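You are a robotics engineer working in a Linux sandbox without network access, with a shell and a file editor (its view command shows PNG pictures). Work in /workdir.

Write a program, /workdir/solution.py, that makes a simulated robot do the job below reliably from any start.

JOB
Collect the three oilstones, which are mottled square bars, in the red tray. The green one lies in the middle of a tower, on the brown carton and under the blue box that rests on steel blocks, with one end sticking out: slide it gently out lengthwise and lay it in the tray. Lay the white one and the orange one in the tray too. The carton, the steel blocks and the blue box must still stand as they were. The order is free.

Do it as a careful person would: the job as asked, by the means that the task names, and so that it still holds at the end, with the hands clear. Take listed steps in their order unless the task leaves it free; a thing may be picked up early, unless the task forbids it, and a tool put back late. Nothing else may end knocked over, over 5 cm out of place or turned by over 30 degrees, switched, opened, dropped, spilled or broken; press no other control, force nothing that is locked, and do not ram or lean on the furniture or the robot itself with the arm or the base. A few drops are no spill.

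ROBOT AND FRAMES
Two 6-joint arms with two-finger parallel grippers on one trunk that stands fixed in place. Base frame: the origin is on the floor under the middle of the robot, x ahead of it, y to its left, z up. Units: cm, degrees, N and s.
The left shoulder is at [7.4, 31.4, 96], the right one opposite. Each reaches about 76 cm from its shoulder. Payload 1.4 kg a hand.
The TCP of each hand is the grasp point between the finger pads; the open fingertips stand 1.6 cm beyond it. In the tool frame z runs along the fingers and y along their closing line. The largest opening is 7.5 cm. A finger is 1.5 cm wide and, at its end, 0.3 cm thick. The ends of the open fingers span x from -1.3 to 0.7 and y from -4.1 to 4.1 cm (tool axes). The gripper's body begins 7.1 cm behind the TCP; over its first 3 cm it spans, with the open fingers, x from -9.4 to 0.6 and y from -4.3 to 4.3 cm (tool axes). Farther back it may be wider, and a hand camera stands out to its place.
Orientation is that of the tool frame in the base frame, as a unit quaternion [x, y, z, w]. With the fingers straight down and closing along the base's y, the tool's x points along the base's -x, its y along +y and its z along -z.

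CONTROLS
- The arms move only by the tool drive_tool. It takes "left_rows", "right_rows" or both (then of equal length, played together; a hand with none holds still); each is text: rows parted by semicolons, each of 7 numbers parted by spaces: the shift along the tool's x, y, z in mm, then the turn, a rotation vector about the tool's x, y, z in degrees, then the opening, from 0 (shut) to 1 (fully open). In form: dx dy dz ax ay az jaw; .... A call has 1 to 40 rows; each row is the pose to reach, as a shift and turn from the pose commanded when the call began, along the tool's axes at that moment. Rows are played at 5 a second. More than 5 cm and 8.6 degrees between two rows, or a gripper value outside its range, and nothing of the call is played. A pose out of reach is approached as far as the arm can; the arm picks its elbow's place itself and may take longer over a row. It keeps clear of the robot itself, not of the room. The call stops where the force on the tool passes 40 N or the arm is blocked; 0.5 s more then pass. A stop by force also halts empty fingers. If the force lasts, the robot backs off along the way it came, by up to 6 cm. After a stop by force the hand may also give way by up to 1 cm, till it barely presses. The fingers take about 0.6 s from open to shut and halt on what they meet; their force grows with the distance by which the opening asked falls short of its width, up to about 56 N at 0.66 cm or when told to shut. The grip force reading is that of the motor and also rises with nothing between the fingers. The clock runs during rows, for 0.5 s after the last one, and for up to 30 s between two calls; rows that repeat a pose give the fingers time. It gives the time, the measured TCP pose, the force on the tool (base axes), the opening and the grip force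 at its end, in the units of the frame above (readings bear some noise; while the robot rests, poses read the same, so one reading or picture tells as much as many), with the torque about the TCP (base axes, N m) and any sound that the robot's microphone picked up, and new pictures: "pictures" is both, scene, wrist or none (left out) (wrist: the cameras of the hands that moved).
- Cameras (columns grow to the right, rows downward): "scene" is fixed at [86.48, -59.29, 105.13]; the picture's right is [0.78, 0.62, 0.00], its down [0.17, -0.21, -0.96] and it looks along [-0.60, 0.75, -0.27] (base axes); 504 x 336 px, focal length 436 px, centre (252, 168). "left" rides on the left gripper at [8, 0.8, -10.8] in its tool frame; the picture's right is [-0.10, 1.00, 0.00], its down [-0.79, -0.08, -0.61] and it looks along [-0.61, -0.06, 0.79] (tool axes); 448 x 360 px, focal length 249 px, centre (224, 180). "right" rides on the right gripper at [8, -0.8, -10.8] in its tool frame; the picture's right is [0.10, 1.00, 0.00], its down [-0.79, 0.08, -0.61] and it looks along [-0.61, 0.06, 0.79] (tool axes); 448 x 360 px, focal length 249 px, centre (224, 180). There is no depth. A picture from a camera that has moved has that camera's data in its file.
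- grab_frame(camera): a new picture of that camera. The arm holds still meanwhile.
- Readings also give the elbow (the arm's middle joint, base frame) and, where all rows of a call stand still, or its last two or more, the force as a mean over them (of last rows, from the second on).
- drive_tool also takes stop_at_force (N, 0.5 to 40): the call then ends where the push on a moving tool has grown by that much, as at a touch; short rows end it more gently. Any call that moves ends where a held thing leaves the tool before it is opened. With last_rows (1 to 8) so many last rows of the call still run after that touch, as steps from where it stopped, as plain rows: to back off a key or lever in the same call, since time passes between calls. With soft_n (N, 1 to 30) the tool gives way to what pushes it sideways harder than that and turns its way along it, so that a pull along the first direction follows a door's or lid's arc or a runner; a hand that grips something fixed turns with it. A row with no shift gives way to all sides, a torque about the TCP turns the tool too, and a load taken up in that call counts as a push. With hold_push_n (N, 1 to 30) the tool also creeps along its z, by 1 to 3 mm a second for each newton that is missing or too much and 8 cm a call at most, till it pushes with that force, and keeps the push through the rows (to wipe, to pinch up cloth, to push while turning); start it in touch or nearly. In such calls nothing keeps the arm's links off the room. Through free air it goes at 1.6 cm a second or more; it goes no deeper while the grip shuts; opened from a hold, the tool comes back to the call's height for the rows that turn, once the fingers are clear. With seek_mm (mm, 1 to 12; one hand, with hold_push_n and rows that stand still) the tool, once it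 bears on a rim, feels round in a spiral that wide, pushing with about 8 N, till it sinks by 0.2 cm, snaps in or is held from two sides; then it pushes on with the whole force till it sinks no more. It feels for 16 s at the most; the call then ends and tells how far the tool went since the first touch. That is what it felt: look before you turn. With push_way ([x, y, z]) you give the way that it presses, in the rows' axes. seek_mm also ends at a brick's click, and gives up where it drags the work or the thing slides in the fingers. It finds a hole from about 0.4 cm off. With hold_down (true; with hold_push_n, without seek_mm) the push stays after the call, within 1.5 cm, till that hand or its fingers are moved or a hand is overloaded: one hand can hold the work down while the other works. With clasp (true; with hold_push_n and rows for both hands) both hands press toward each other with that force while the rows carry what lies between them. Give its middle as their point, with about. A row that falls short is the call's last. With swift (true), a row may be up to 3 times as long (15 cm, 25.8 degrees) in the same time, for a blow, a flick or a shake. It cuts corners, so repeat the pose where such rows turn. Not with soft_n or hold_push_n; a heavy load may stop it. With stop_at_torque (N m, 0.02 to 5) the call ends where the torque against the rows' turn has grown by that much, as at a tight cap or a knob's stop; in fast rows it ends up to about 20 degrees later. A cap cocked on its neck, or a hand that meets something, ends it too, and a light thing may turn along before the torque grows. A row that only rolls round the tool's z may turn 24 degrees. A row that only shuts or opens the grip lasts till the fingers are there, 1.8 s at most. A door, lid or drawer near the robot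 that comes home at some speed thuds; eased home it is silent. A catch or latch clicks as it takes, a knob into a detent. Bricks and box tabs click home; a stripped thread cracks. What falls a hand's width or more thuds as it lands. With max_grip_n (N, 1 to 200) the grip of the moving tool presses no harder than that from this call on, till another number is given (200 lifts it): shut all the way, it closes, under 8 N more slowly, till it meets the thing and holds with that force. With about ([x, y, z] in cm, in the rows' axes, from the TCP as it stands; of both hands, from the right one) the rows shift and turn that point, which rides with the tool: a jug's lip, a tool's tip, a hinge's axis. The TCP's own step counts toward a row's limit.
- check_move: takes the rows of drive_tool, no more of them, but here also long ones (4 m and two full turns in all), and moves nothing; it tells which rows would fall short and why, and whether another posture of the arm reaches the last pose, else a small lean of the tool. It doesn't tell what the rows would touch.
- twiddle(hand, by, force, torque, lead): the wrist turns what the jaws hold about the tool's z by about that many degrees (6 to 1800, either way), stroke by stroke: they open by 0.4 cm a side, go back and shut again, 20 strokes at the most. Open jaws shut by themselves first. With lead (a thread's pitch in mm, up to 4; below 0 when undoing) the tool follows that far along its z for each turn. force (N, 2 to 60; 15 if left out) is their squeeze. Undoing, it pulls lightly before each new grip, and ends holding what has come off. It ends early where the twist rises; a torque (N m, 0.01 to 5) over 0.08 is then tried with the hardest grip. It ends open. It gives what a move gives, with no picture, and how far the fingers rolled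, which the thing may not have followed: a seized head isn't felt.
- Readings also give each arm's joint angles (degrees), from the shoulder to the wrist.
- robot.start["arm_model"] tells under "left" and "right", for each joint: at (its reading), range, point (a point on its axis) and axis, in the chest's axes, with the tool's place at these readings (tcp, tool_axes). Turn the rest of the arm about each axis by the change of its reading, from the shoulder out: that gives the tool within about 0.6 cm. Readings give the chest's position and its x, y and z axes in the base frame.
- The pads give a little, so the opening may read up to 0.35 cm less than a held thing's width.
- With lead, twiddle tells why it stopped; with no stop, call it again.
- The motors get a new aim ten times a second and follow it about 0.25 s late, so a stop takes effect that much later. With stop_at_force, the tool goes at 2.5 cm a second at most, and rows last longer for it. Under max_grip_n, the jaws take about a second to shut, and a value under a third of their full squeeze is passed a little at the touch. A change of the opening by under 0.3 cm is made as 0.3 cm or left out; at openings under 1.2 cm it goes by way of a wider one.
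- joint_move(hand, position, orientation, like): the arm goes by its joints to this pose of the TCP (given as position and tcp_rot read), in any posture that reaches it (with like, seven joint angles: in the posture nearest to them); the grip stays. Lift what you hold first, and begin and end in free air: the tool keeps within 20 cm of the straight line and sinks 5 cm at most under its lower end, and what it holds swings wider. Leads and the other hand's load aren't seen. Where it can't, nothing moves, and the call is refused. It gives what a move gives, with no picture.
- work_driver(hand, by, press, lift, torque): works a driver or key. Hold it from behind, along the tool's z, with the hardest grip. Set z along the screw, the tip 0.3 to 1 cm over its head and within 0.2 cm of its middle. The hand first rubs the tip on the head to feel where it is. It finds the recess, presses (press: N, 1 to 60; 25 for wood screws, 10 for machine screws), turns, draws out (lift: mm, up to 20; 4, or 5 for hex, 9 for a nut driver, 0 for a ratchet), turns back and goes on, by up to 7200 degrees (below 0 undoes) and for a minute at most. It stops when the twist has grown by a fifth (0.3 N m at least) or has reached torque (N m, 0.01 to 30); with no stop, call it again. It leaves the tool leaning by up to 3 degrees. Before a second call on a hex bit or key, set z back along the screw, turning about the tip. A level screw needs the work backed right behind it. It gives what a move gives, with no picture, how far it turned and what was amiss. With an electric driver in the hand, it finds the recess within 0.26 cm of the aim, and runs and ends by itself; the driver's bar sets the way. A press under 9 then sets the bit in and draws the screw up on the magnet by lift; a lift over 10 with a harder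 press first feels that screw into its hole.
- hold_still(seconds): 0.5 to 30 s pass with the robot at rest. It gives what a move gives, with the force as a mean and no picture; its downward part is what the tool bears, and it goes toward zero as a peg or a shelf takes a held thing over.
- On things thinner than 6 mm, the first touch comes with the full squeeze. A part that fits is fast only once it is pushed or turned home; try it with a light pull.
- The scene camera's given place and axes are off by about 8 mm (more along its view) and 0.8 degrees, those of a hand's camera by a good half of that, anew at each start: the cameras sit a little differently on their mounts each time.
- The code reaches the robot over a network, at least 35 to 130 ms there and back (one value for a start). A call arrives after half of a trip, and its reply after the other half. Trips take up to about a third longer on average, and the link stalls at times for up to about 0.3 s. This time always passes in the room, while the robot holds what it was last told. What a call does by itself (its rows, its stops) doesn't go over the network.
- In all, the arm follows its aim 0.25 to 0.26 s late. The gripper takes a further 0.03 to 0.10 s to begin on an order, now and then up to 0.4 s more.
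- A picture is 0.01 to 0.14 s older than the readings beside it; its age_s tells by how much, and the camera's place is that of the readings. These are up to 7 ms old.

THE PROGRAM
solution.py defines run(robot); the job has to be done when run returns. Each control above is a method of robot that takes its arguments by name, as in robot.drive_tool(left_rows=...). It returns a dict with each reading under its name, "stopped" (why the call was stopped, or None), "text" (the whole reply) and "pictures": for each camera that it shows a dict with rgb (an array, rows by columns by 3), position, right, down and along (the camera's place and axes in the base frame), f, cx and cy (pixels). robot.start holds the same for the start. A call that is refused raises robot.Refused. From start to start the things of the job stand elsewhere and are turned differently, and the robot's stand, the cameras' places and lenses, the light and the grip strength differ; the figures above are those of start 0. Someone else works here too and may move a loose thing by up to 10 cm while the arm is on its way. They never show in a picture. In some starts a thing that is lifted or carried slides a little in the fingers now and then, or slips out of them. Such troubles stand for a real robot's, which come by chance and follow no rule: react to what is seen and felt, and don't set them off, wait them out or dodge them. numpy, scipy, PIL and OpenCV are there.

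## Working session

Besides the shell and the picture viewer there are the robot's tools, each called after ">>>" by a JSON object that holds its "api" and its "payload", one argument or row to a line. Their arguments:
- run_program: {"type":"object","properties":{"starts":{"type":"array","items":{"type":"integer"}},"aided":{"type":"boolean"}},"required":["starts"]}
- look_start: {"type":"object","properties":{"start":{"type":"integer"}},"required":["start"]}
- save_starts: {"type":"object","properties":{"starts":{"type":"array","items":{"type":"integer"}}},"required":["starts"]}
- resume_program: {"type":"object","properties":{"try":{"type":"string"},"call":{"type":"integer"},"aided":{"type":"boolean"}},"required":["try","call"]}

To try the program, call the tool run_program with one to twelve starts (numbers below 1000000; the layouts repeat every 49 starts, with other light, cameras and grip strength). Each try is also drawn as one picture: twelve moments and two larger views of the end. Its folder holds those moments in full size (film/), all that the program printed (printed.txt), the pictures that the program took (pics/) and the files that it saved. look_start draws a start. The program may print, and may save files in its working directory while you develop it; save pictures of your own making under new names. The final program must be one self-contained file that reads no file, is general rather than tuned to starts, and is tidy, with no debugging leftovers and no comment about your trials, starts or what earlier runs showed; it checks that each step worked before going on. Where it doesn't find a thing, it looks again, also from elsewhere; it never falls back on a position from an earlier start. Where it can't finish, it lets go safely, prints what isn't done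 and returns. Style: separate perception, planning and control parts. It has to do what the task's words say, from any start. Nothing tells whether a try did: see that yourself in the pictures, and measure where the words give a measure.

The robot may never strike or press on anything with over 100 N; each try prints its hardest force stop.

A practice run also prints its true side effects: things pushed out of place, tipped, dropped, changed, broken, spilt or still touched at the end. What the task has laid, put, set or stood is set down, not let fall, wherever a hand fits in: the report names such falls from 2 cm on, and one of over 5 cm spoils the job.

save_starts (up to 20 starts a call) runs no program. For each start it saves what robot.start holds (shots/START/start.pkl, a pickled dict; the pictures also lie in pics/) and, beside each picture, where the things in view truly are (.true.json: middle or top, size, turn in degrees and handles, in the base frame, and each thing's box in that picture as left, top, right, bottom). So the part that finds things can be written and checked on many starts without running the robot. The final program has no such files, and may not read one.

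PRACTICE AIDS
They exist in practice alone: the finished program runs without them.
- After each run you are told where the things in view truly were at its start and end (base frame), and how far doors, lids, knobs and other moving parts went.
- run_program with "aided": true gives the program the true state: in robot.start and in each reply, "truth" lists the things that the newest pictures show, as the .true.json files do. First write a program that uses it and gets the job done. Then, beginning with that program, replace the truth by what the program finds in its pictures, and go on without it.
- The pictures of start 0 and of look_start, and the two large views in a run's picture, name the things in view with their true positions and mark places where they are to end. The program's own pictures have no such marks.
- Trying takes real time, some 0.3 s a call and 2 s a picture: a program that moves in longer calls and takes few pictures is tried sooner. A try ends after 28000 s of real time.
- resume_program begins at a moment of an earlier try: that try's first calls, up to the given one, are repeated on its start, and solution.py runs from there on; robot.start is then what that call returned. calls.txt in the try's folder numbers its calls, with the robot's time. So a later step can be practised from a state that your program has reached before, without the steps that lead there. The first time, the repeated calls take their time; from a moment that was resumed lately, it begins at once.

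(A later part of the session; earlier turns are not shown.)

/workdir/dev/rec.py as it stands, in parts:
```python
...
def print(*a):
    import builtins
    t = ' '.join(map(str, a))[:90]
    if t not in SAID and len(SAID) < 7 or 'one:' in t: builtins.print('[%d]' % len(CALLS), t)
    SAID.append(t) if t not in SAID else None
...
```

View /workdir/runs/026_start267/film.png

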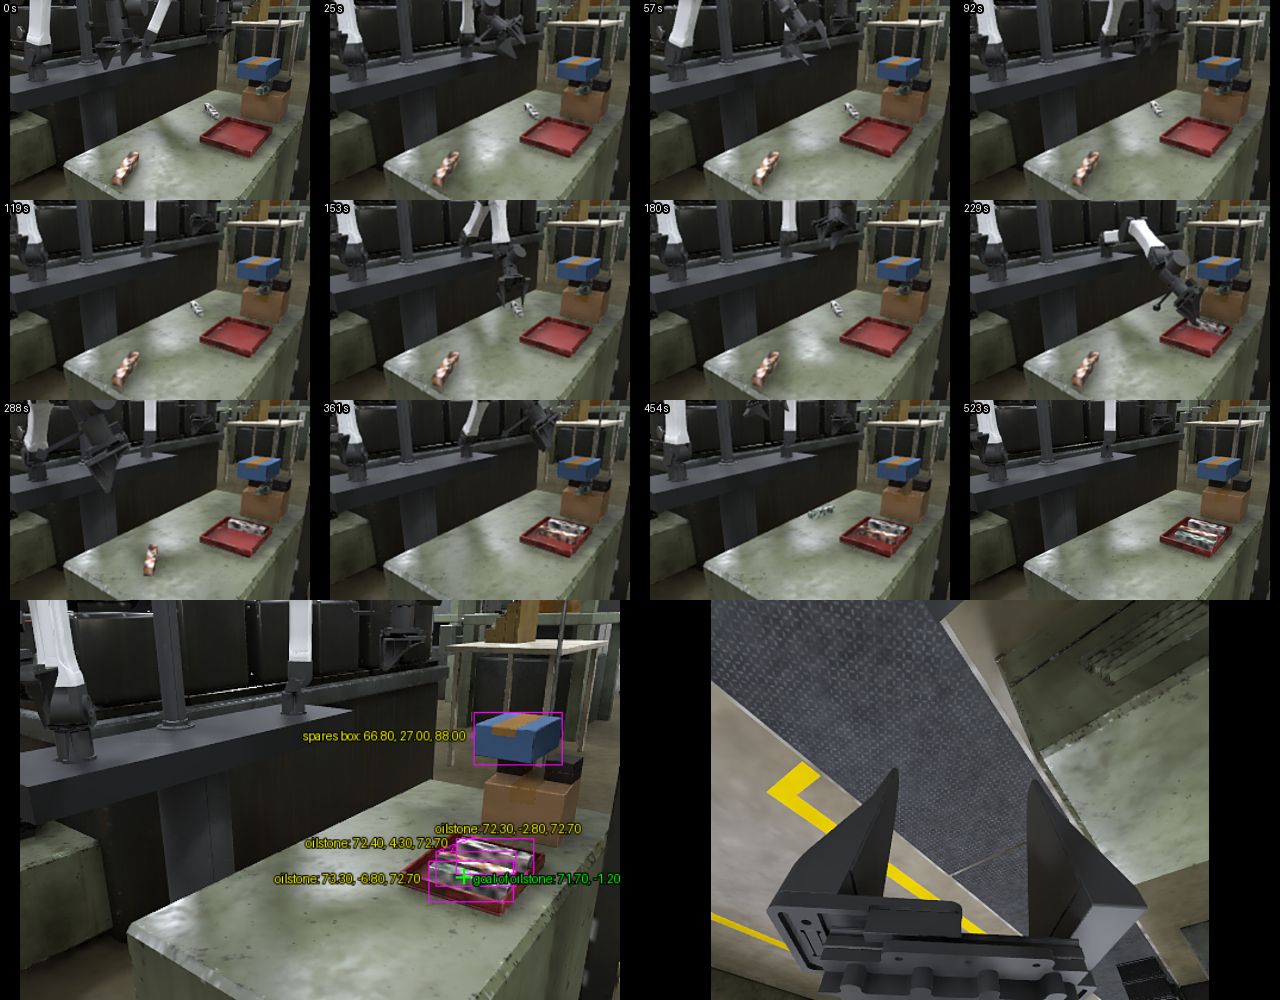

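View /workdir/runs/026_start275/film.png

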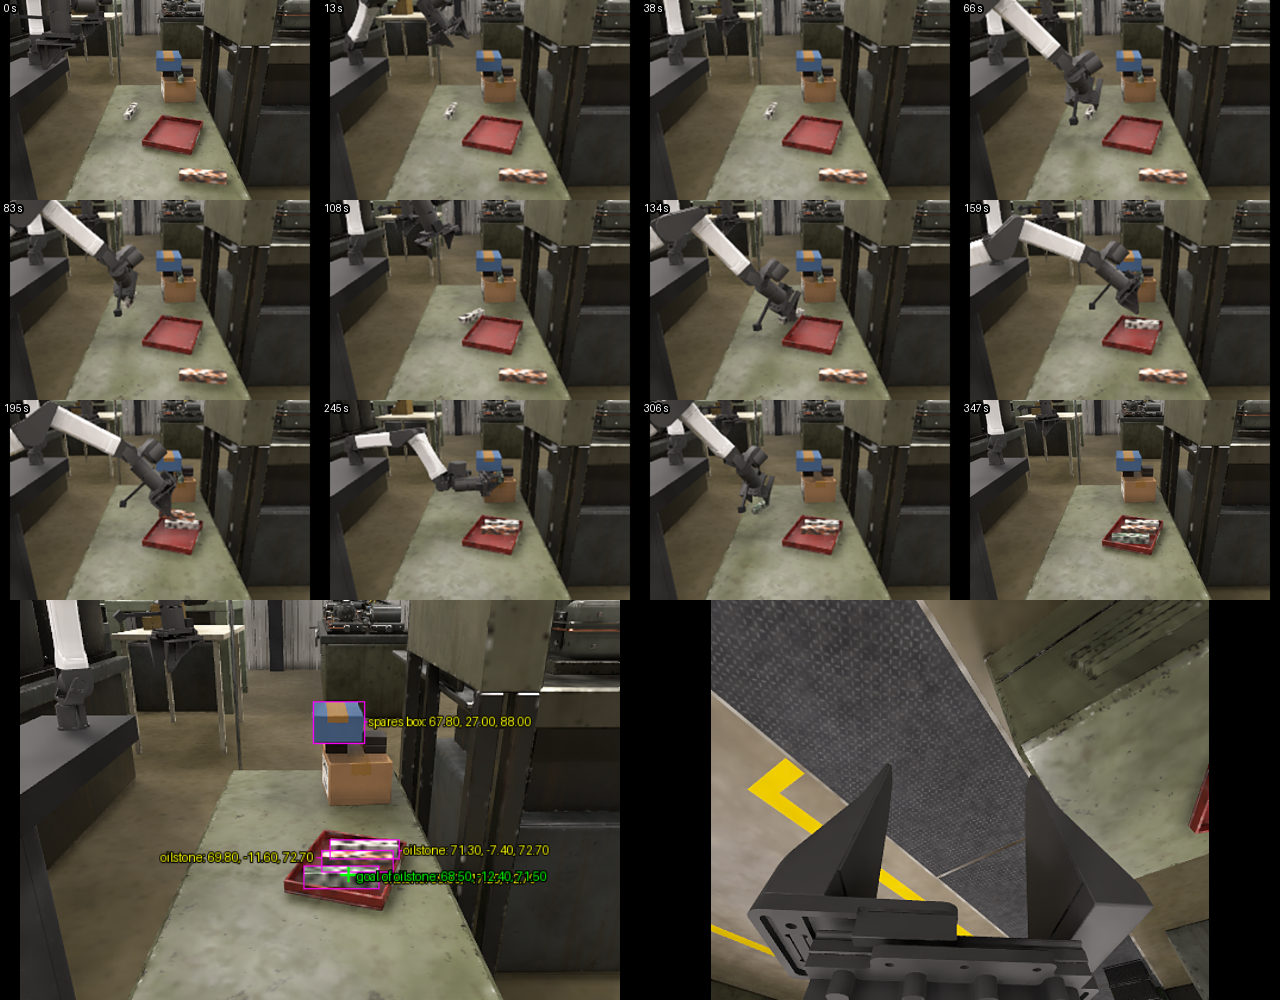

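>>> {"api": "run_program", "payload": {
  "starts": [305,294,295,296,297,299,300,302,303,306,308,309]
}}

```text
start 305: the program ran to its end; ended at 329 s after 150 calls; force stops 0; side effects: none; picture: runs/027_start305/film.png
truly, at the start (base frame, cm): oilstone middle [42.4, 30.9, 82.2], turned -90.0 degrees; reject tray top [46.7, 5.9, 71.5], turned 53.0 degrees; oilstone middle [37.2, 21.4, 72.2], turned -178.0 degrees; oilstone middle [41.4, -28.4, 72.2], turned -138.0 degrees; spares box middle [37.4, 37.0, 88.0], turned -90.0 degrees; steel block blank middle [37.4, 37.0, 82.0], turned -90.0 degrees; steel block blank middle [46.4, 37.0, 84.0], turned -90.0 degrees; reject tray middle [46.7, 5.9, 72.2], turned 53.0 degrees; steel block blank middle [46.4, 37.0, 82.0], turned -90.0 degrees; carton middle [41.9, 35.0, 76.0], turned -85.0 degrees
truly, at the end (base frame, cm): oilstone middle [50.7, 4.5, 72.7], turned -127.0 degrees; reject tray top [46.8, 5.8, 71.5], turned 53.0 degrees; oilstone middle [43.8, 9.2, 72.7], turned -128.0 degrees; oilstone middle [45.4, 4.7, 72.7], turned -126.0 degrees; spares box middle [37.3, 37.1, 88.0], turned -90.0 degrees; steel block blank middle [37.4, 37.1, 82.0], turned -90.0 degrees; steel block blank middle [46.4, 37.1, 84.0], turned -90.0 degrees; steel block blank middle [46.4, 37.1, 82.0], turned -90.0 degrees; carton middle [41.9, 35.0, 76.0], turned -85.0 degrees
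the right hand was stopped: stopped in row 5 (right hand): the held thing left the tool; the commanded pose is now the measured one
Done: the three stones lie in the tray.

start 294: the program ran to its end; ended at 252 s after 116 calls; force stops 0; side effects: none; picture: runs/027_start294/film.png
truly, at the start (base frame, cm): oilstone middle [57.5, 39.9, 82.2], turned -90.0 degrees; reject tray top [48.9, 6.1, 71.5], turned 156.0 degrees; oilstone middle [53.6, 23.8, 72.2], turned 7.0 degrees; oilstone middle [50.0, -18.7, 72.2], turned -103.0 degrees; spares box middle [52.5, 46.0, 88.0], turned -90.0 degrees; steel block blank middle [52.5, 46.0, 84.0], turned -90.0 degrees; steel block blank middle [52.5, 46.0, 82.0], turned -90.0 degrees; reject tray middle [48.9, 6.1, 72.2], turned 156.0 degrees; carton middle [57.0, 44.0, 76.0], turned -85.0 degrees; steel block blank middle [61.5, 46.0, 84.0], turned -90.0 degrees; steel block blank middle [61.5, 46.0, 82.0], turned -90.0 degrees
truly, at the end (base frame, cm): oilstone middle [49.9, 9.8, 72.7], turned 156.0 degrees; reject tray top [48.9, 6.1, 71.5], turned 156.0 degrees; oilstone middle [48.7, 6.0, 72.7], turned -24.0 degrees; oilstone middle [46.1, 2.5, 72.7], turned -24.0 degrees; spares box middle [52.5, 46.0, 88.0], turned -90.0 degrees; steel block blank middle [52.5, 46.0, 84.0], turned -90.0 degrees; steel block blank middle [52.5, 46.0, 82.0], turned -90.0 degrees; carton middle [57.0, 44.0, 76.0], turned -85.0 degrees; steel block blank middle [61.5, 46.0, 84.0], turned -90.0 degrees; steel block blank middle [61.5, 46.0, 82.0], turned -90.0 degrees
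Done: the three stones lie in the tray.

start 295: the program ran to its end; ended at 233 s after 115 calls; force stops 0; side effects: none; picture: runs/027_start295/film.png
truly, at the start (base frame, cm): oilstone middle [55.9, 20.9, 82.2], turned -90.0 degrees; reject tray top [56.7, -13.3, 71.5], turned -129.0 degrees; oilstone middle [40.2, 9.9, 72.2], turned -60.0 degrees; oilstone middle [38.9, -38.7, 72.2], turned -74.0 degrees; spares box middle [50.9, 27.0, 88.0], turned -90.0 degrees; reject tray middle [56.7, -13.3, 72.2], turned -129.0 degrees; steel block blank middle [50.9, 27.0, 82.0], turned -90.0 degrees; carton middle [55.4, 25.0, 76.0], turned -85.0 degrees
truly, at the end (base frame, cm): oilstone middle [58.2, -17.6, 72.7], turned -114.0 degrees; reject tray top [56.7, -13.3, 71.5], turned -129.0 degrees; oilstone middle [52.6, -11.3, 72.7], turned -129.0 degrees; oilstone middle [55.5, -13.9, 72.7], turned 51.0 degrees; spares box middle [50.9, 27.0, 88.0], turned -90.0 degrees; steel block blank middle [50.9, 27.0, 82.0], turned -90.0 degrees; steel block blank middle [59.9, 27.0, 84.0], turned -90.0 degrees; carton middle [55.4, 25.0, 76.0], turned -85.0 degrees; steel block blank middle [59.9, 27.0, 82.0], turned -90.0 degrees
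the first loose stone is not where it was
Done: the three stones lie in the tray.

start 296: the program ran to its end; ended at 301 s after 144 calls; force stops 0; side effects: none; picture: runs/027_start296/film.png
truly, at the start (base frame, cm): oilstone middle [49.1, 25.9, 82.2], turned -90.0 degrees; reject tray top [46.9, -9.0, 71.5], turned -19.0 degrees; oilstone middle [46.8, 10.7, 72.2], turned 132.0 degrees; oilstone middle [49.6, -24.5, 72.2], turned 170.0 degrees; spares box middle [44.1, 32.0, 88.0], turned -90.0 degrees; steel block blank middle [44.1, 32.0, 84.0], turned -90.0 degrees; steel block blank middle [44.1, 32.0, 82.0], turned -90.0 degrees; steel block blank middle [53.1, 32.0, 84.0], turned -90.0 degrees; steel block blank middle [53.1, 32.0, 82.0], turned -90.0 degrees; carton middle [48.6, 30.0, 76.0], turned -85.0 degrees; reject tray middle [46.9, -9.0, 72.2], turned -19.0 degrees
truly, at the end (base frame, cm): oilstone middle [45.1, -8.9, 72.7], turned 71.0 degrees; reject tray top [46.9, -9.0, 71.5], turned -19.0 degrees; oilstone middle [41.0, -7.4, 72.7], turned 70.0 degrees; oilstone middle [52.5, -10.7, 72.7], turned -109.0 degrees; spares box middle [44.0, 32.0, 88.0], turned -90.0 degrees; steel block blank middle [44.0, 32.0, 84.0], turned -90.0 degrees; steel block blank middle [44.0, 31.9, 82.0], turned -90.0 degrees; steel block blank middle [53.0, 31.9, 84.0], turned -90.0 degrees; steel block blank middle [53.0, 31.9, 82.0], turned -90.0 degrees; carton middle [48.6, 30.0, 76.0], turned -85.0 degrees
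the second loose stone is not where it was
the second loose stone is not where it was
the right hand was stopped: stopped in row 6 (right hand): the held thing left the tool; the commanded pose is now the measured one
Done: the three stones lie in the tray.

start 297: the program ran to its end; ended at 248 s after 120 calls; force stops 0; side effects: none; picture: runs/027_start297/film.png
truly, at the start (base frame, cm): oilstone middle [47.5, 24.9, 82.2], turned -90.0 degrees; reject tray top [44.2, -7.0, 71.5], turned -162.0 degrees; oilstone middle [44.1, 9.2, 72.2], turned 157.0 degrees; oilstone middle [51.6, -23.6, 72.2], turned -37.0 degrees; spares box middle [42.5, 31.0, 88.0], turned -90.0 degrees; reject tray middle [44.2, -7.0, 72.2], turned -162.0 degrees; steel block blank middle [42.5, 31.0, 84.0], turned -90.0 degrees; steel block blank middle [42.5, 31.0, 82.0], turned -90.0 degrees; steel block blank middle [51.5, 31.0, 84.0], turned -90.0 degrees; steel block blank middle [51.5, 31.0, 82.0], turned -90.0 degrees; carton middle [47.0, 29.0, 76.0], turned -85.0 degrees
truly, at the end (base frame, cm): oilstone middle [47.7, -6.1, 72.7], turned -71.0 degrees; reject tray top [44.2, -7.0, 71.5], turned -162.0 degrees; oilstone middle [38.6, -9.1, 72.7], turned 108.0 degrees; oilstone middle [43.4, -7.1, 72.7], turned 108.0 degrees; spares box middle [42.5, 31.0, 88.0], turned -90.0 degrees; steel block blank middle [42.5, 31.0, 84.0], turned -90.0 degrees; steel block blank middle [42.5, 31.0, 82.0], turned -90.0 degrees; steel block blank middle [51.5, 31.0, 84.0], turned -90.0 degrees; steel block blank middle [51.5, 31.0, 82.0], turned -90.0 degrees; carton middle [47.0, 29.0, 76.0], turned -85.0 degrees
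Done: the three stones lie in the tray.

start 299: the program ran to its end; ended at 314 s after 142 calls; force stops 0; side effects: none; picture: runs/027_start299/film.png
truly, at the start (base frame, cm): oilstone middle [52.5, 22.7, 82.2], turned -90.0 degrees; reject tray top [57.4, -7.0, 71.5], turned 30.0 degrees; oilstone middle [55.8, 11.2, 72.2], turned -177.0 degrees; oilstone middle [46.6, -27.9, 72.2], turned -120.0 degrees; spares box middle [47.5, 28.8, 88.0], turned -90.0 degrees; steel block blank middle [47.5, 28.8, 84.0], turned -90.0 degrees; steel block blank middle [47.5, 28.8, 82.0], turned -90.0 degrees; reject tray middle [57.4, -7.0, 72.2], turned 30.0 degrees; steel block blank middle [56.5, 28.8, 84.0], turned -90.0 degrees; steel block blank middle [56.5, 28.8, 82.0], turned -90.0 degrees; carton middle [52.0, 26.8, 76.0], turned -85.0 degrees
truly, at the end (base frame, cm): oilstone middle [57.3, -9.2, 72.7], turned -151.0 degrees; reject tray top [57.4, -7.0, 71.5], turned 30.0 degrees; oilstone middle [59.1, -5.0, 72.7], turned -150.0 degrees; oilstone middle [54.2, -3.7, 72.7], turned -150.0 degrees; spares box middle [47.4, 28.8, 88.0], turned -90.0 degrees; steel block blank middle [47.4, 28.8, 84.0], turned -90.0 degrees; steel block blank middle [47.5, 28.8, 82.0], turned -90.0 degrees; steel block blank middle [56.4, 28.8, 84.0], turned -90.0 degrees; steel block blank middle [56.5, 28.8, 82.0], turned -90.0 degrees; carton middle [52.0, 26.8, 76.0], turned -85.0 degrees
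the first loose stone is not where it was
the first loose stone offers no grasp
the first loose stone offers no grasp
the first loose stone offers no grasp
the first loose stone offers no grasp
the first loose stone offers no grasp
the first loose stone offers no grasp
the first loose stone offers no grasp
the first loose stone offers no grasp
Done: the three stones lie in the tray.

start 300: the program ran to its end; ended at 361 s after 186 calls; force stops 0; side effects: none; picture: runs/027_start300/film.png
truly, at the start (base frame, cm): oilstone middle [57.5, 34.7, 82.2], turned -90.0 degrees; reject tray top [51.9, -0.3, 71.5], turned -4.0 degrees; oilstone middle [48.6, 24.2, 72.2], turned 166.0 degrees; oilstone middle [58.3, -12.3, 72.2], turned -7.0 degrees; spares box middle [52.5, 40.8, 88.0], turned -90.0 degrees; reject tray middle [51.9, -0.3, 72.2], turned -4.0 degrees; steel block blank middle [52.5, 40.8, 84.0], turned -90.0 degrees; steel block blank middle [52.5, 40.8, 82.0], turned -90.0 degrees; steel block blank middle [61.5, 40.8, 84.0], turned -90.0 degrees; carton middle [57.0, 38.8, 76.0], turned -85.0 degrees; steel block blank middle [61.5, 40.8, 82.0], turned -90.0 degrees
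truly, at the end (base frame, cm): oilstone middle [50.9, -4.5, 72.7], turned 176.0 degrees; reject tray top [51.9, -0.3, 71.5], turned -4.0 degrees; oilstone middle [51.1, 4.1, 72.7], turned 176.0 degrees; oilstone middle [51.1, -0.2, 72.7], turned -4.0 degrees; spares box middle [52.5, 40.8, 88.0], turned -90.0 degrees; steel block blank middle [52.5, 40.8, 84.0], turned -90.0 degrees; steel block blank middle [52.5, 40.8, 82.0], turned -90.0 degrees; carton middle [57.0, 38.8, 76.0], turned -85.0 degrees; steel block blank middle [61.5, 40.8, 84.0], turned -90.0 degrees; steel block blank middle [61.5, 40.8, 82.0], turned -90.0 degrees
the first loose stone is not where it was
the first loose stone is not where it was
the left hand was stopped: stopped in row 6 (left hand): the held thing left the tool; the commanded pose is now the measured one
the green stone did not get to its place
Done: the three stones lie in the tray.

start 302: the program ran to its end; ended at 292 s after 153 calls; force stops 0; side effects: none; picture: runs/027_start302/film.png
truly, at the start (base frame, cm): oilstone middle [67.6, 20.9, 82.2], turned -90.0 degrees; reject tray top [66.5, -13.4, 71.5], turned -81.0 degrees; oilstone middle [46.9, -0.5, 72.2], turned -39.0 degrees; oilstone middle [66.6, -31.8, 72.2], turned 139.0 degrees; spares box middle [62.6, 27.0, 88.0], turned -90.0 degrees; reject tray middle [66.5, -13.4, 72.2], turned -81.0 degrees; steel block blank middle [62.6, 27.0, 84.0], turned -90.0 degrees; steel block blank middle [62.6, 27.0, 82.0], turned -90.0 degrees
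truly, at the end (base frame, cm): oilstone middle [66.8, -13.4, 72.7], turned -171.0 degrees; reject tray top [66.5, -13.4, 71.5], turned -81.0 degrees; oilstone middle [68.1, -19.3, 72.7], turned 9.0 degrees; oilstone middle [65.9, -7.4, 72.7], turned -171.0 degrees; spares box middle [62.6, 27.0, 88.0], turned -90.0 degrees
the green stone is not where it was
the green stone is not where it was
Done: the three stones lie in the tray.

start 303: the program ran to its end; ended at 281 s after 143 calls; force stops 0; side effects: none; picture: runs/027_start303/film.png
truly, at the start (base frame, cm): oilstone middle [61.7, 20.9, 82.2], turned -90.0 degrees; reject tray top [67.5, -13.0, 71.5], turned 34.0 degrees; oilstone middle [49.3, 13.1, 72.2], turned -86.0 degrees; oilstone middle [50.1, -34.8, 72.2], turned -122.0 degrees; spares box middle [56.7, 27.0, 88.0], turned -90.0 degrees; steel block blank middle [56.7, 27.0, 84.0], turned -90.0 degrees; steel block blank middle [56.7, 27.0, 82.0], turned -90.0 degrees
truly, at the end (base frame, cm): oilstone middle [64.3, -10.4, 72.7], turned -146.0 degrees; reject tray top [67.5, -13.0, 71.5], turned 34.0 degrees; oilstone middle [70.8, -16.2, 72.7], turned -147.0 degrees; oilstone middle [66.0, -14.6, 72.7], turned -146.0 degrees; spares box middle [56.7, 27.0, 88.0], turned -90.0 degrees; steel block blank middle [56.7, 27.0, 84.0], turned -90.0 degrees; steel block blank middle [56.7, 27.0, 82.0], turned -90.0 degrees
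the first loose stone is not where it was
Done: the three stones lie in the tray.

start 306: the program ran to its end; ended at 234 s after 112 calls; force stops 0; side effects: none; picture: runs/027_start306/film.png
truly, at the start (base frame, cm): oilstone middle [57.5, 12.8, 82.2], turned -90.0 degrees; reject tray top [49.7, -21.1, 71.5], turned -72.0 degrees; oilstone middle [54.0, -3.2, 72.2], turned -21.0 degrees; oilstone middle [53.3, -39.1, 72.2], turned 147.0 degrees; spares box middle [52.5, 18.9, 88.0], turned -90.0 degrees; steel block blank middle [52.5, 18.9, 84.0], turned -90.0 degrees; steel block blank middle [52.5, 18.9, 82.0], turned -90.0 degrees; reject tray middle [49.7, -21.1, 72.2], turned -72.0 degrees; steel block blank middle [61.5, 18.9, 84.0], turned -90.0 degrees; steel block blank middle [61.5, 18.9, 82.0], turned -90.0 degrees; carton middle [57.0, 16.9, 76.0], turned -85.0 degrees
truly, at the end (base frame, cm): oilstone middle [47.9, -19.3, 72.7], turned 108.0 degrees; reject tray top [49.7, -21.1, 71.5], turned -72.0 degrees; oilstone middle [51.8, -26.9, 72.7], turned 18.0 degrees; oilstone middle [52.4, -18.3, 72.7], turned 108.0 degrees; spares box middle [52.5, 18.9, 88.0], turned -90.0 degrees; steel block blank middle [52.5, 18.9, 84.0], turned -90.0 degrees; steel block blank middle [52.5, 18.9, 82.0], turned -90.0 degrees; reject tray middle [49.7, -21.1, 72.2], turned -72.0 degrees
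the second loose stone is not where it was
Done: the three stones lie in the tray.

start 308: the program ran to its end; ended at 303 s after 147 calls; force stops 0; side effects: none; picture: runs/027_start308/film.png
truly, at the start (base frame, cm): oilstone middle [64.4, 25.9, 82.2], turned -90.0 degrees; reject tray top [49.2, -7.6, 71.5], turned -4.0 degrees; oilstone middle [56.2, 12.0, 72.2], turned -101.0 degrees; oilstone middle [66.4, -25.4, 72.2], turned -102.0 degrees; spares box middle [59.4, 32.0, 88.0], turned -90.0 degrees; reject tray middle [49.2, -7.6, 72.2], turned -4.0 degrees; steel block blank middle [59.4, 32.0, 84.0], turned -90.0 degrees; steel block blank middle [59.4, 32.0, 82.0], turned -90.0 degrees
truly, at the end (base frame, cm): oilstone middle [50.6, -10.8, 72.7], turned 177.0 degrees; reject tray top [49.2, -7.6, 71.5], turned -4.0 degrees; oilstone middle [42.9, -7.4, 72.7], turned 86.0 degrees; oilstone middle [50.8, -4.3, 72.7], turned 177.0 degrees; spares box middle [59.4, 32.0, 88.0], turned -90.0 degrees; steel block blank middle [59.4, 32.0, 84.0], turned -90.0 degrees; steel block blank middle [59.4, 32.0, 82.0], turned -90.0 degrees
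the first loose stone is not where it was
the first loose stone is not where it was
Done: the three stones lie in the tray.

start 309: the program ran to its end; ended at 541 s after 244 calls; force stops 0; side effects: none; picture: runs/027_start309/film.png
truly, at the start (base frame, cm): oilstone middle [55.6, 20.9, 82.2], turned -90.0 degrees; reject tray top [59.6, -6.4, 71.5], turned 74.0 degrees; oilstone middle [41.7, 1.8, 72.2], turned 0.0 degrees; oilstone middle [56.6, -28.8, 72.2], turned -141.0 degrees; spares box middle [50.6, 27.0, 88.0], turned -90.0 degrees; steel block blank middle [50.6, 27.0, 84.0], turned -90.0 degrees; steel block blank middle [50.6, 27.0, 82.0], turned -90.0 degrees; reject tray middle [59.6, -6.4, 72.2], turned 74.0 degrees; carton middle [55.1, 25.0, 76.0], turned -85.0 degrees
truly, at the end (base frame, cm): oilstone middle [59.9, -8.5, 72.7], turned 165.0 degrees; reject tray top [59.7, -6.4, 71.5], turned 75.0 degrees; oilstone middle [61.9, -0.9, 72.7], turned -15.0 degrees; oilstone middle [59.5, -12.3, 72.7], turned 167.0 degrees; spares box middle [50.6, 27.0, 88.0], turned -90.0 degrees; steel block blank middle [50.6, 27.0, 84.0], turned -90.0 degrees; steel block blank middle [50.6, 27.0, 82.0], turned -90.0 degrees; carton middle [55.1, 25.0, 76.0], turned -85.0 degrees
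the first loose stone is not where it was
the right hand was stopped: stopped in row 6 (right hand): the held thing left the tool; the commanded pose is now the measured one
the first loose stone did not get to its place
the first loose stone is not to be seen
the second loose stone is not where it was
the second loose stone is not where it was
the green stone is not where it was
the first loose stone offers no grasp
Done: the three stones lie in the tray.
```

```bash
cd /workdir && cmp solution.py dev/solution_026.py && cat src/*.py | cmp - solution.py && echo "solution.py = final build, unchanged" ; cat > dev/inside.py <<'E'
import numpy as np
def R(a): a=np.radians(a); return np.array([[np.cos(a),-np.sin(a)],[np.sin(a),np.cos(a)]])
def report(D):
    for s,(t,st) in D.items():
        m=[]
        for x,y,a in st:
            c=np.array([[i*6,j*1.25] for i in(-1,1) for j in(-1,1)])@R(a).T+[x,y]
            l=(c-t[:2])@R(t[2])
            m.append(round(float(np.min([9.2,7.2]-np.abs(l))),1))
        print(s,'clearance to the inner wall, cm:',m)
E
cd dev && python3 - <<'E'
from inside import report
report({305:((46.8,5.8,53),[(50.7,4.5,-127),(43.8,9.2,-128),(45.4,4.7,-126)]),
294:((48.9,6.1,156),[(49.9,9.8,156),(48.7,6,-24),(46.1,2.5,-24)]),
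295:((56.7,-13.3,-129),[(58.2,-17.6,-114),(52.6,-11.3,-129),(55.5,-13.9,51)]),
296:((46.9,-9,-19),[(45.1,-8.9,71),(41,-7.4,70),(52.5,-10.7,-109)]),
297:((44.2,-7,-162),[(47.7,-6.1,-71),(38.6,-9.1,108),(43.4,-7.1,108)]),
299:((57.4,-7,30),[(57.3,-9.2,-151),(59.1,-5,-150),(54.2,-3.7,-150)]),
300:((51.9,-.3,-4),[(50.9,-4.5,176),(51.1,4.1,176),(51.1,-.2,-4)]),
302:((66.5,-13.4,-81),[(66.8,-13.4,-171),(68.1,-19.3,9),(65.9,-7.4,-171)]),
303:((67.5,-13,34),[(64.3,-10.4,-146),(70.8,-16.2,-147),(66,-14.6,-146)]),
306:((49.7,-21.1,-72),[(47.9,-19.3,108),(51.8,-26.9,18),(52.4,-18.3,108)]),
308:((49.2,-7.6,-4),[(50.6,-10.8,177),(42.9,-7.4,86),(50.8,-4.3,177)]),
309:((59.7,-6.4,75),[(59.9,-8.5,165),(61.9,-.9,-15),(59.5,-12.3,167)])})
E
```

```text
solution.py = final build, unchanged
305 clearance to the inner wall, cm: [1.9, 1.4, 1.5]
294 clearance to the inner wall, cm: [2.2, 3.1, 1.5]
295 clearance to the inner wall, cm: [0.6, 1.5, 2.0]
296 clearance to the inner wall, cm: [0.7, 0.8, 1.0]
297 clearance to the inner wall, cm: [1.0, 0.9, 1.0]
299 clearance to the inner wall, cm: [2.0, 0.7, 1.5]
300 clearance to the inner wall, cm: [1.7, 1.6, 2.4]
302 clearance to the inner wall, cm: [0.9, 0.5, 0.9]
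303 clearance to the inner wall, cm: [2.0, 1.3, 1.1]
306 clearance to the inner wall, cm: [0.9, 1.0, 1.4]
308 clearance to the inner wall, cm: [1.6, 1.0, 1.8]
309 clearance to the inner wall, cm: [0.5, 0.5, -0.2]
```

View /workdir/runs/027_start309/film.png

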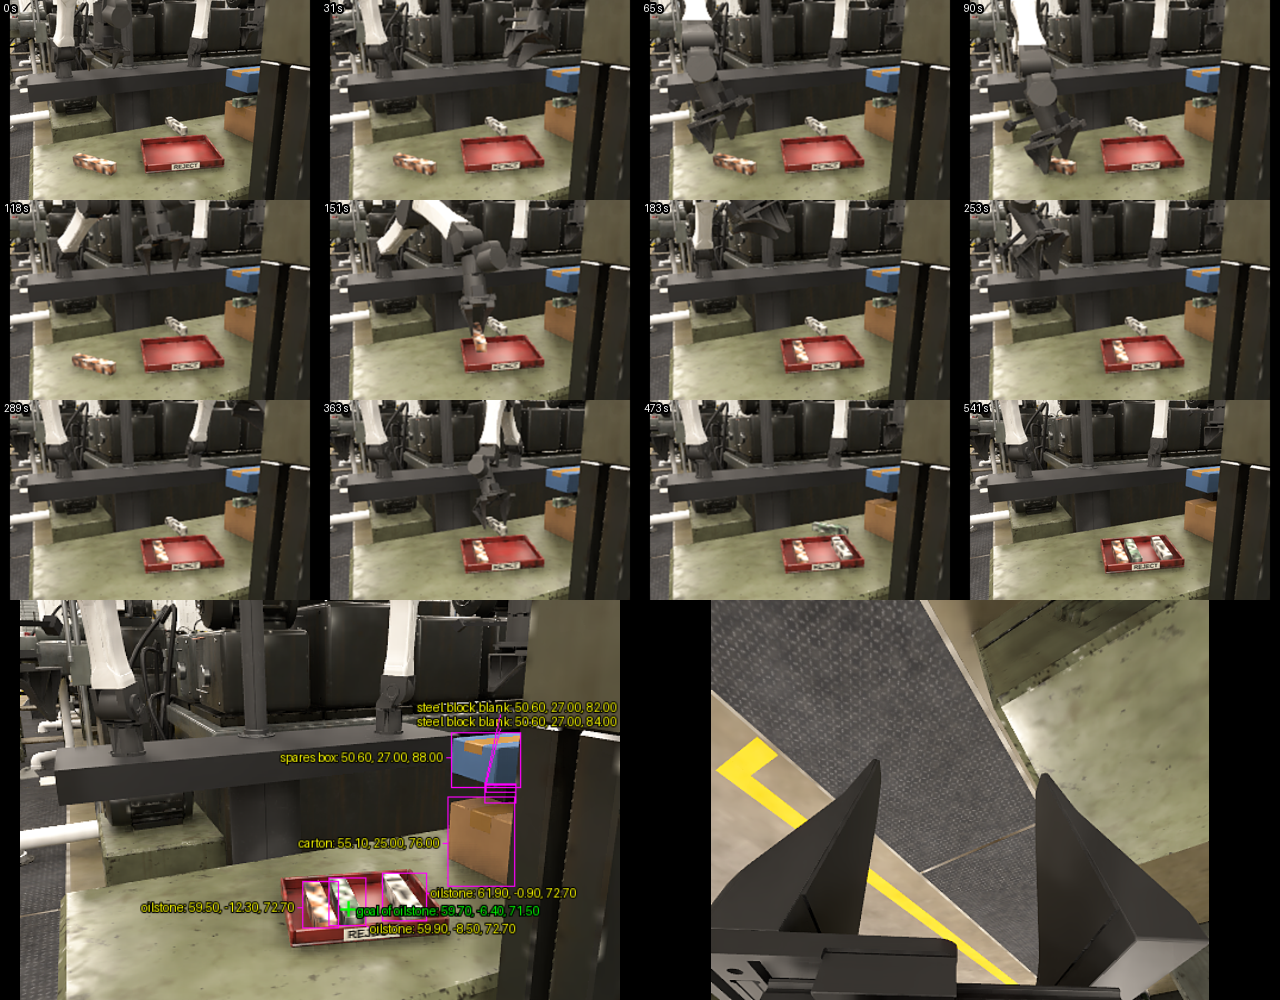

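View /workdir/runs/027_start299/film.png

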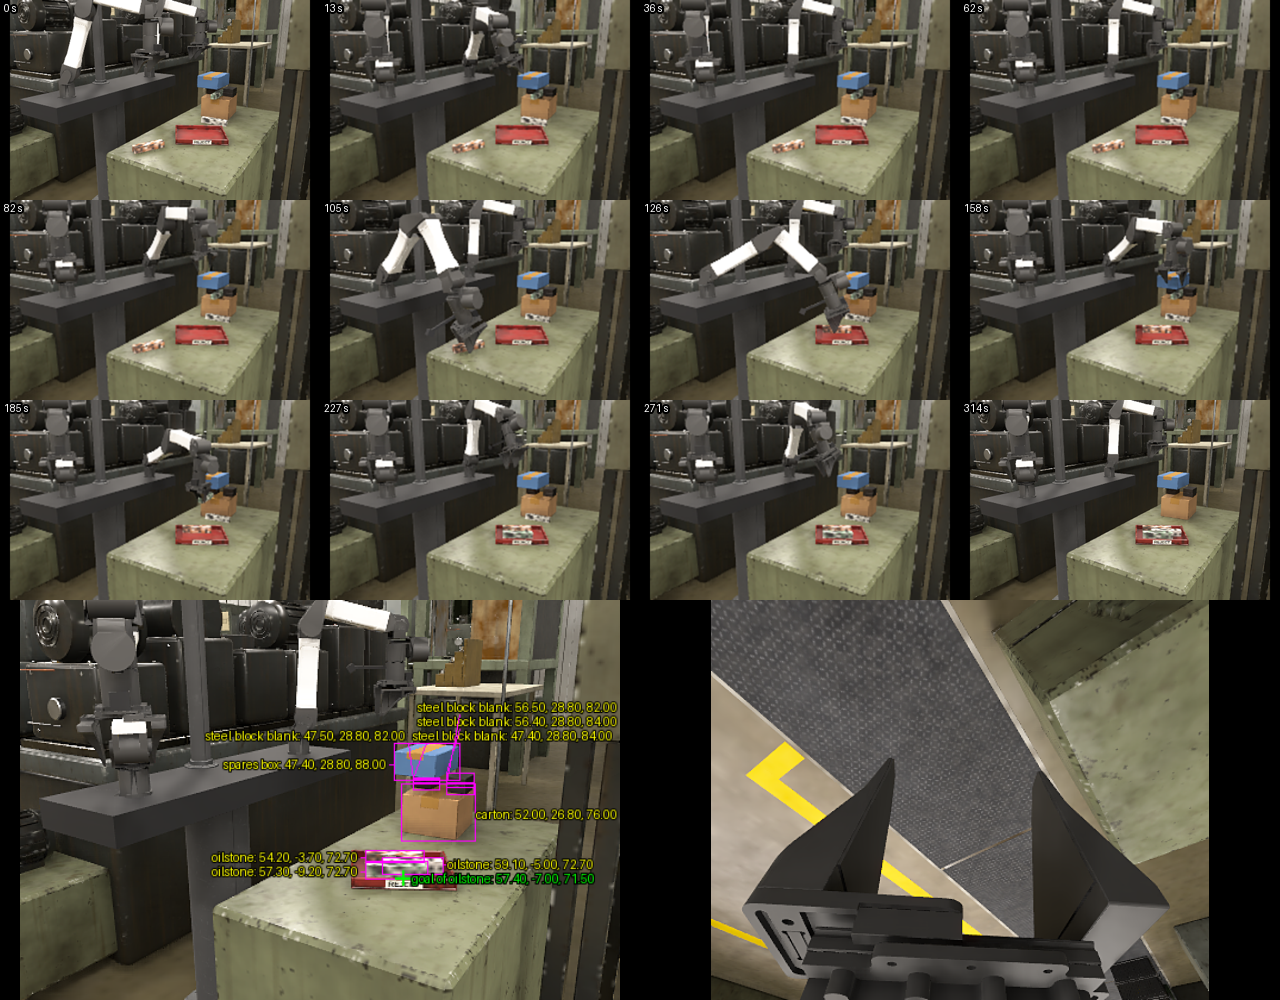

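```bash
cd /workdir && cat src/e_job.py
```

```text
# ==============================================================================
# The job
# ==============================================================================

MAX_STEPS = 60
MAX_SEARCHES = 5
MAX_VIEWS = 6       # of a stone that has to be found again
MAX_RETAKES = 6     # failures with a stone, after which it is no longer taken out of the tray
MAX_REGRASPS = 2    # of a stone on the bench, after which room is made for it in the tray
MAX_LAYINGS = 3     # tries at the tray before a stone is set down and taken anew
SEARCH_TARGETS = grid((45, 65), (-35, -12, 12, 33), (BENCH_Z,))


def same_ends(first, second):
    """Whether two pairs of points agree within a centimetre, in either order."""
    return np.linalg.norm(first[:, None] - second, axis=2).min(1).max() < 1


class Job:
    """Decides on the next step from what is believed, carries it out and checks it."""

    def __init__(self, robot):
        self.robot = robot
        self.world = World(robot.start)
        self.planner = Planner(self.world)
        self.hands = {side: Hand(robot, self.world, side) for side in SIDES}
        self.active = None          # the hand that works over the bench
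        self.way_out = None         # the shift that takes it out of close quarters
        self.doubted = set()        # stones that have to be found again
        self.touched = set()        # stones that may no longer lie flat
        self.fallen = set()         # stones that slipped out and have not been set down since
        self.failures = dict.fromkeys(STONES, 0)
        self.regrasps = dict.fromkeys(STONES, 0)
        self.surveyed, self.tray_checked = False, True
        self.searches = self.layings = 0

    # ---- moving and looking

    def look(self, camera, sought=(), tumbled=False):
        data = self.robot.grab_frame(camera=camera)["pictures"][camera]
        return Finder(self.world, self.world.picture(camera, data)).observe(sought, tumbled)

    def travel(self, side, goal, opening):
        """Takes an empty hand to a pose, with the fingers no wider on the way than need be."""
        hand = self.hands[side]
        hand.open(min(opening, hand.width()))
        path = self.planner.route(side, goal)
        if path is None:
            self.way_out = self.way_out if self.way_out is not None else 4 * UP
            raise Setback(f"no clear path for the {side} hand")
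        hand.follow(path)
        hand.open(opening)

    def park(self, side):
        self.travel(side, self.planner.parked(side), FULL_OPENING)

    def use(self, side):
        """Gives the bench over to one hand."""
        if self.active not in (None, side):
            self.park(self.active)
        self.active = side
        return self.hands[side]

    def view(self, target, sought, side=None, tumbled=False):
        """Looks at a point from above; gives what was seen."""
        side = side or ("left" if target[1] > (-12 if self.active == "left" else 12) else "right")
        pose = self.planner.viewpoint(side, target)
        if pose is None:
            return []
        self.use(side)
        self.travel(side, pose, FULL_OPENING)
        return self.look(side, sought, tumbled)

    def survey(self):
        """Finds the things, and lets each hand's camera see enough to calibrate its arm."""
        self.look("scene", ["carton", "tray"])
        for side in SIDES:
            self.active = side
            self.park(side)
        tray, tower = (self.world.place_of(name) for name in ("tray", "green"))
        between = (tray + tower) / 2 * (1 - UP) + BENCH_Z * UP
        self.active = None
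        for side, target in (("left", between), ("left", tower), ("left", tray),
                             ("right", between), ("right", tray), ("right", tray - 20 * Y)):
            self.view(target, ["carton", "tray", *self.world.missing()], side)
        self.surveyed = True

    def search(self):
        """Looks all over the bench for what is missing."""
        self.searches += 1
        self.look("scene", [name for name in self.world.missing() if name not in STONES])
        for target in self.planner.random.permutation(SEARCH_TARGETS):
            if self.world.missing():
                self.view(target, self.world.missing())
        self.doubted |= self.touched & set(self.world.missing())

    def find_again(self, name):
        """Looks for a stone round where it was, from side after side, till two views agree."""
        sought = [name, "carton"] if self.world.in_tower(name) else [name]
        sightings, agreed = [], False
        for _ in range(MAX_VIEWS):
            if name in self.view(self.world.place_of(name), sought, tumbled=name in self.touched):
                sightings.append(self.world.ends(name))
                agreed = len(sightings) > 1 and same_ends(*sightings[-2:])
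                if agreed:
                    break
        self.doubted.discard(name)
        if not agreed and not self.world.in_tower(name):
            self.world.forget(name)

    def check_tray(self):
        """Looks from above at the stones in the tray, since laying one may nudge the others."""
        laid, seen = set(filter(self.world.in_tray, STONES)), set()
        for _ in range(3):
            if not seen >= {"tray", *laid}:
                seen.update(self.view(self.world.place_of("tray"), ["tray", *laid]))
        self.doubted |= laid - seen
        self.tray_checked = True
        if "tray" not in seen:
            self.world.forget("tray")

    # ---- taking a stone

    def approach(self, name, pick):
        """Comes up to a stone by stages and looks at each, since it may be moved meanwhile.

        Gives whether the stone was seen from close by."""
        hand, planned, sightings = self.use(pick.side), self.world.pose(name), []
        strict = self.failures[name] % 2 == 0
        must_see = APPROACH[:1 if self.world.in_tower(name) else 2] if strict else ()
        for distance in APPROACH:
            goal = nudge(self.world.pose(name) @ pick.offset @ pick.grasp, distance * pick.back)
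            if distance == APPROACH[0]:
                self.travel(pick.side, goal, pick.opening)
            else:
                self.way_out = (APPROACH[0] - distance) * pick.back
                hand.glide(goal)
            if hand.settle(goal, 0.15 + 0.04 * distance) > 0.8 + 0.1 * distance:
                raise Setback(f"the {name} stone is out of reach")
            sightings.append(name in self.look(pick.side, [name]))
            if not sightings[-1] and (distance in must_see or name in self.world.missing()):
                self.doubted.add(name)
                raise Setback(f"the {name} stone is not to be seen")
            if max(np.divide(span(gap(planned, self.world.pose(name))), (1.8, 8))) > 1:
                raise Changed(f"the {name} stone is not where it was")
        hand.settle(self.world.pose(name) @ pick.offset @ pick.grasp)
        return any(sightings[1:])

    def take(self, name):
        pick = self.planner.pick(name, unrest=max(self.failures[name] - 1, 0))
        if pick is None:
            self.failures[name] += 2
            self.view(self.world.place_of(name), [name])
            raise Setback(f"the {name} stone offers no grasp")
        if self.world.in_tower(name):
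            self.view(self.world.place_of(name), ["carton"], pick.side)
        seen = self.approach(name, pick) or self.world.in_tower(name)
        hand, taken = self.hands[pick.side], self.world.pose(name) @ pick.offset
        self.touched.add(name)
        hand.shut()
        if not hand.holding():
            if not self.world.in_tower(name) or self.failures[name] > 3:
                self.world.loosen(name)
                self.doubted.add(name)
            raise Setback(f"the {name} stone was missed")
        self.world.grip(name, pick.side, taken, seen)
        self.way_out, self.layings = None, 0
        if not self.world.in_tower(name):
            hand.shift(LIFT * UP)

    def slide_out(self, name):
        """Draws the held stone out of the tower along its length, in short and checked steps."""
        side = self.world.things[name].holder
        hand = self.hands[side]
        self.look(side)
        for pose in self.planner.slide(name):
            goal = pose @ invert(self.world.load(side))
            hand.glide(goal, 0.4)
            if hand.settle(goal, 0.3, 2) > 1.2 or not hand.holding():
                raise Setback(f"the {name} stone does not follow the hand")

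    # ---- laying it down

    def bring(self, name):
        """Carries the held stone over a place for it; gives that place."""
        side = self.world.things[name].holder
        self.look(side)
        regrasp = self.layings > MAX_LAYINGS
        for place in self.planner.places(name, unrest=self.layings // 2, regrasp=regrasp):
            path = self.planner.route(side, self.planner.tool_over(name, place, LIFT))
            if path is not None:
                self.hands[side].follow(path)
                return place
        self.way_out = 2 * UP
        raise Setback(f"the {name} stone has no place in reach")

    def lay(self, name):
        side = self.world.things[name].holder
        hand = self.hands[side]
        self.layings += 1
        place = self.bring(name)
        over = self.planner.tool_over(name, place, LIFT)
        hand.settle(over, 0.5, 2)
        if "tray" not in self.look(side) and place.in_tray:
            self.look("scene", ["tray"])
        if self.layings < 5 and not self.planner.still_good(name, place, over):
            raise Changed(f"the place for the {name} stone has changed")
        hand.settle(self.planner.tool_over(name, place, LIFT), 0.3, 2)
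        self.way_out, goal = LIFT * UP, self.planner.tool_over(name, place, 0.15)
        hand.glide(goal, 0.6)
        if hand.settle(goal, 0.3, 3) > min(0.8 + 0.2 * self.layings, 2) or not hand.holding():
            raise Setback(f"the {name} stone did not get to its place")
        self.let_go(name)
        self.regrasps[name] += not place.in_tray
        if name not in self.look(side, [name]) and not place.in_tray:
            self.doubted.add(name)

    def let_go(self, name):
        """Hands the stone's weight over to what is below it, opens and rises."""
        hand = self.hands[self.world.things[name].holder]
        roll = abs(self.world.tool(hand.side)[2, 1])
        hand.relax()
        self.world.release(name)
        self.fallen.discard(name)
        self.way_out, self.tray_checked = LIFT * UP, False
        hand.open(RELEASE_OPENING + 2 * roll)
        hand.shift(LIFT * UP, 0.7)
        self.way_out = None

    # ---- the whole

    def attempt(self, action, name):
        """Does something with a stone, and keeps count of the failures with it."""
        try:
            action(name)
        except Setback as setback:
            self.failures[name] += not isinstance(setback, Changed)
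            raise

    def take_stock(self, setback):
        """Notes a lost stone, and backs away from close quarters or from what blocks the arm."""
        way_out, self.way_out = self.way_out, None
        if self.active is None:
            return
        hand, held = self.hands[self.active], self.world.held()
        if held and not hand.holding():
            way_out = 5 * self.planner.way_off(held)
            self.world.release(held)
            self.doubted.add(held)
            self.fallen.add(held)
            self.tray_checked = False
        if hand.jaw == 0 and not hand.holding():
            hand.open(4.4)
        if way_out is not None:
            hand.shift(way_out)
        if isinstance(setback, Blocked) and not hand.holding():
            self.park(self.active)

    def undone(self):
        return [name for name in STONES
                if name in self.doubted | self.fallen or not self.world.in_tray(name)]

    def waiting(self):
        """The stones to be taken; one that fell into the tray stays if it defies the hands."""
        return [name for name in self.undone() if name not in self.world.missing()
                and not (self.world.in_tray(name) and self.failures[name] > MAX_RETAKES)]

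    def next_stone(self):
        """A waiting stone, or one in the tray that has to make room for it."""
        name = min(self.waiting(), key=lambda stone: self.failures[stone] // 3)
        movable = [other for other in STONES if other != name and self.world.in_tray(other)
                   and self.failures[other] <= MAX_RETAKES]
        if movable and (self.regrasps[name] > MAX_REGRASPS or self.planner.cramped(name)):
            self.regrasps[name] = min(self.regrasps[name], MAX_REGRASPS)
            movable.sort(key=self.planner.askew, reverse=True)
            name = min(movable, key=lambda stone: self.failures[stone] // 2)
            self.failures[name] += 2
        return name

    def step(self):
        """Does what comes next; gives whether there is nothing more to do."""
        held, missing = self.world.held(), self.world.missing()
        if not self.surveyed:
            self.survey()
        elif held and not self.hands[self.active].holding():
            raise Setback(f"the {held} stone slipped out")
        elif held:
            self.attempt(self.slide_out if self.world.in_tower(held) else self.lay, held)
        elif self.doubted:
            self.find_again(min(self.doubted))
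        elif not self.tray_checked:
            self.check_tray()
        elif missing and self.searches < MAX_SEARCHES:
            self.search()
        elif self.waiting() and "tray" not in missing and "carton" not in missing:
            self.attempt(self.take, self.next_stone())
        else:
            return True
        return False

    def finish(self):
        """Sets down what is still held and takes the hand away."""
        held = self.world.held()
        if held and self.hands[self.active].holding():
            self.hands[self.active].shift(-self.planner.depth_below(held) * UP, 0.6)
            self.let_go(held)
        if self.active:
            self.park(self.active)
        return True

    def repeat(self, action, times):
        """Goes on with an action till it tells that it is through."""
        for _ in range(times):
            try:
                if action():
                    return
            except Setback as setback:
                print(setback)
                with suppress(Setback):
                    self.take_stock(setback)

    def work(self):
        self.repeat(self.step, MAX_STEPS)
        self.repeat(self.finish, 4)
        if self.undone():
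            print("Not done: these stones are yet to be laid:", ", ".join(self.undone()))
        else:
            print("Done: the three stones lie in the tray.")


def run(robot):
    Job(robot).work()
```

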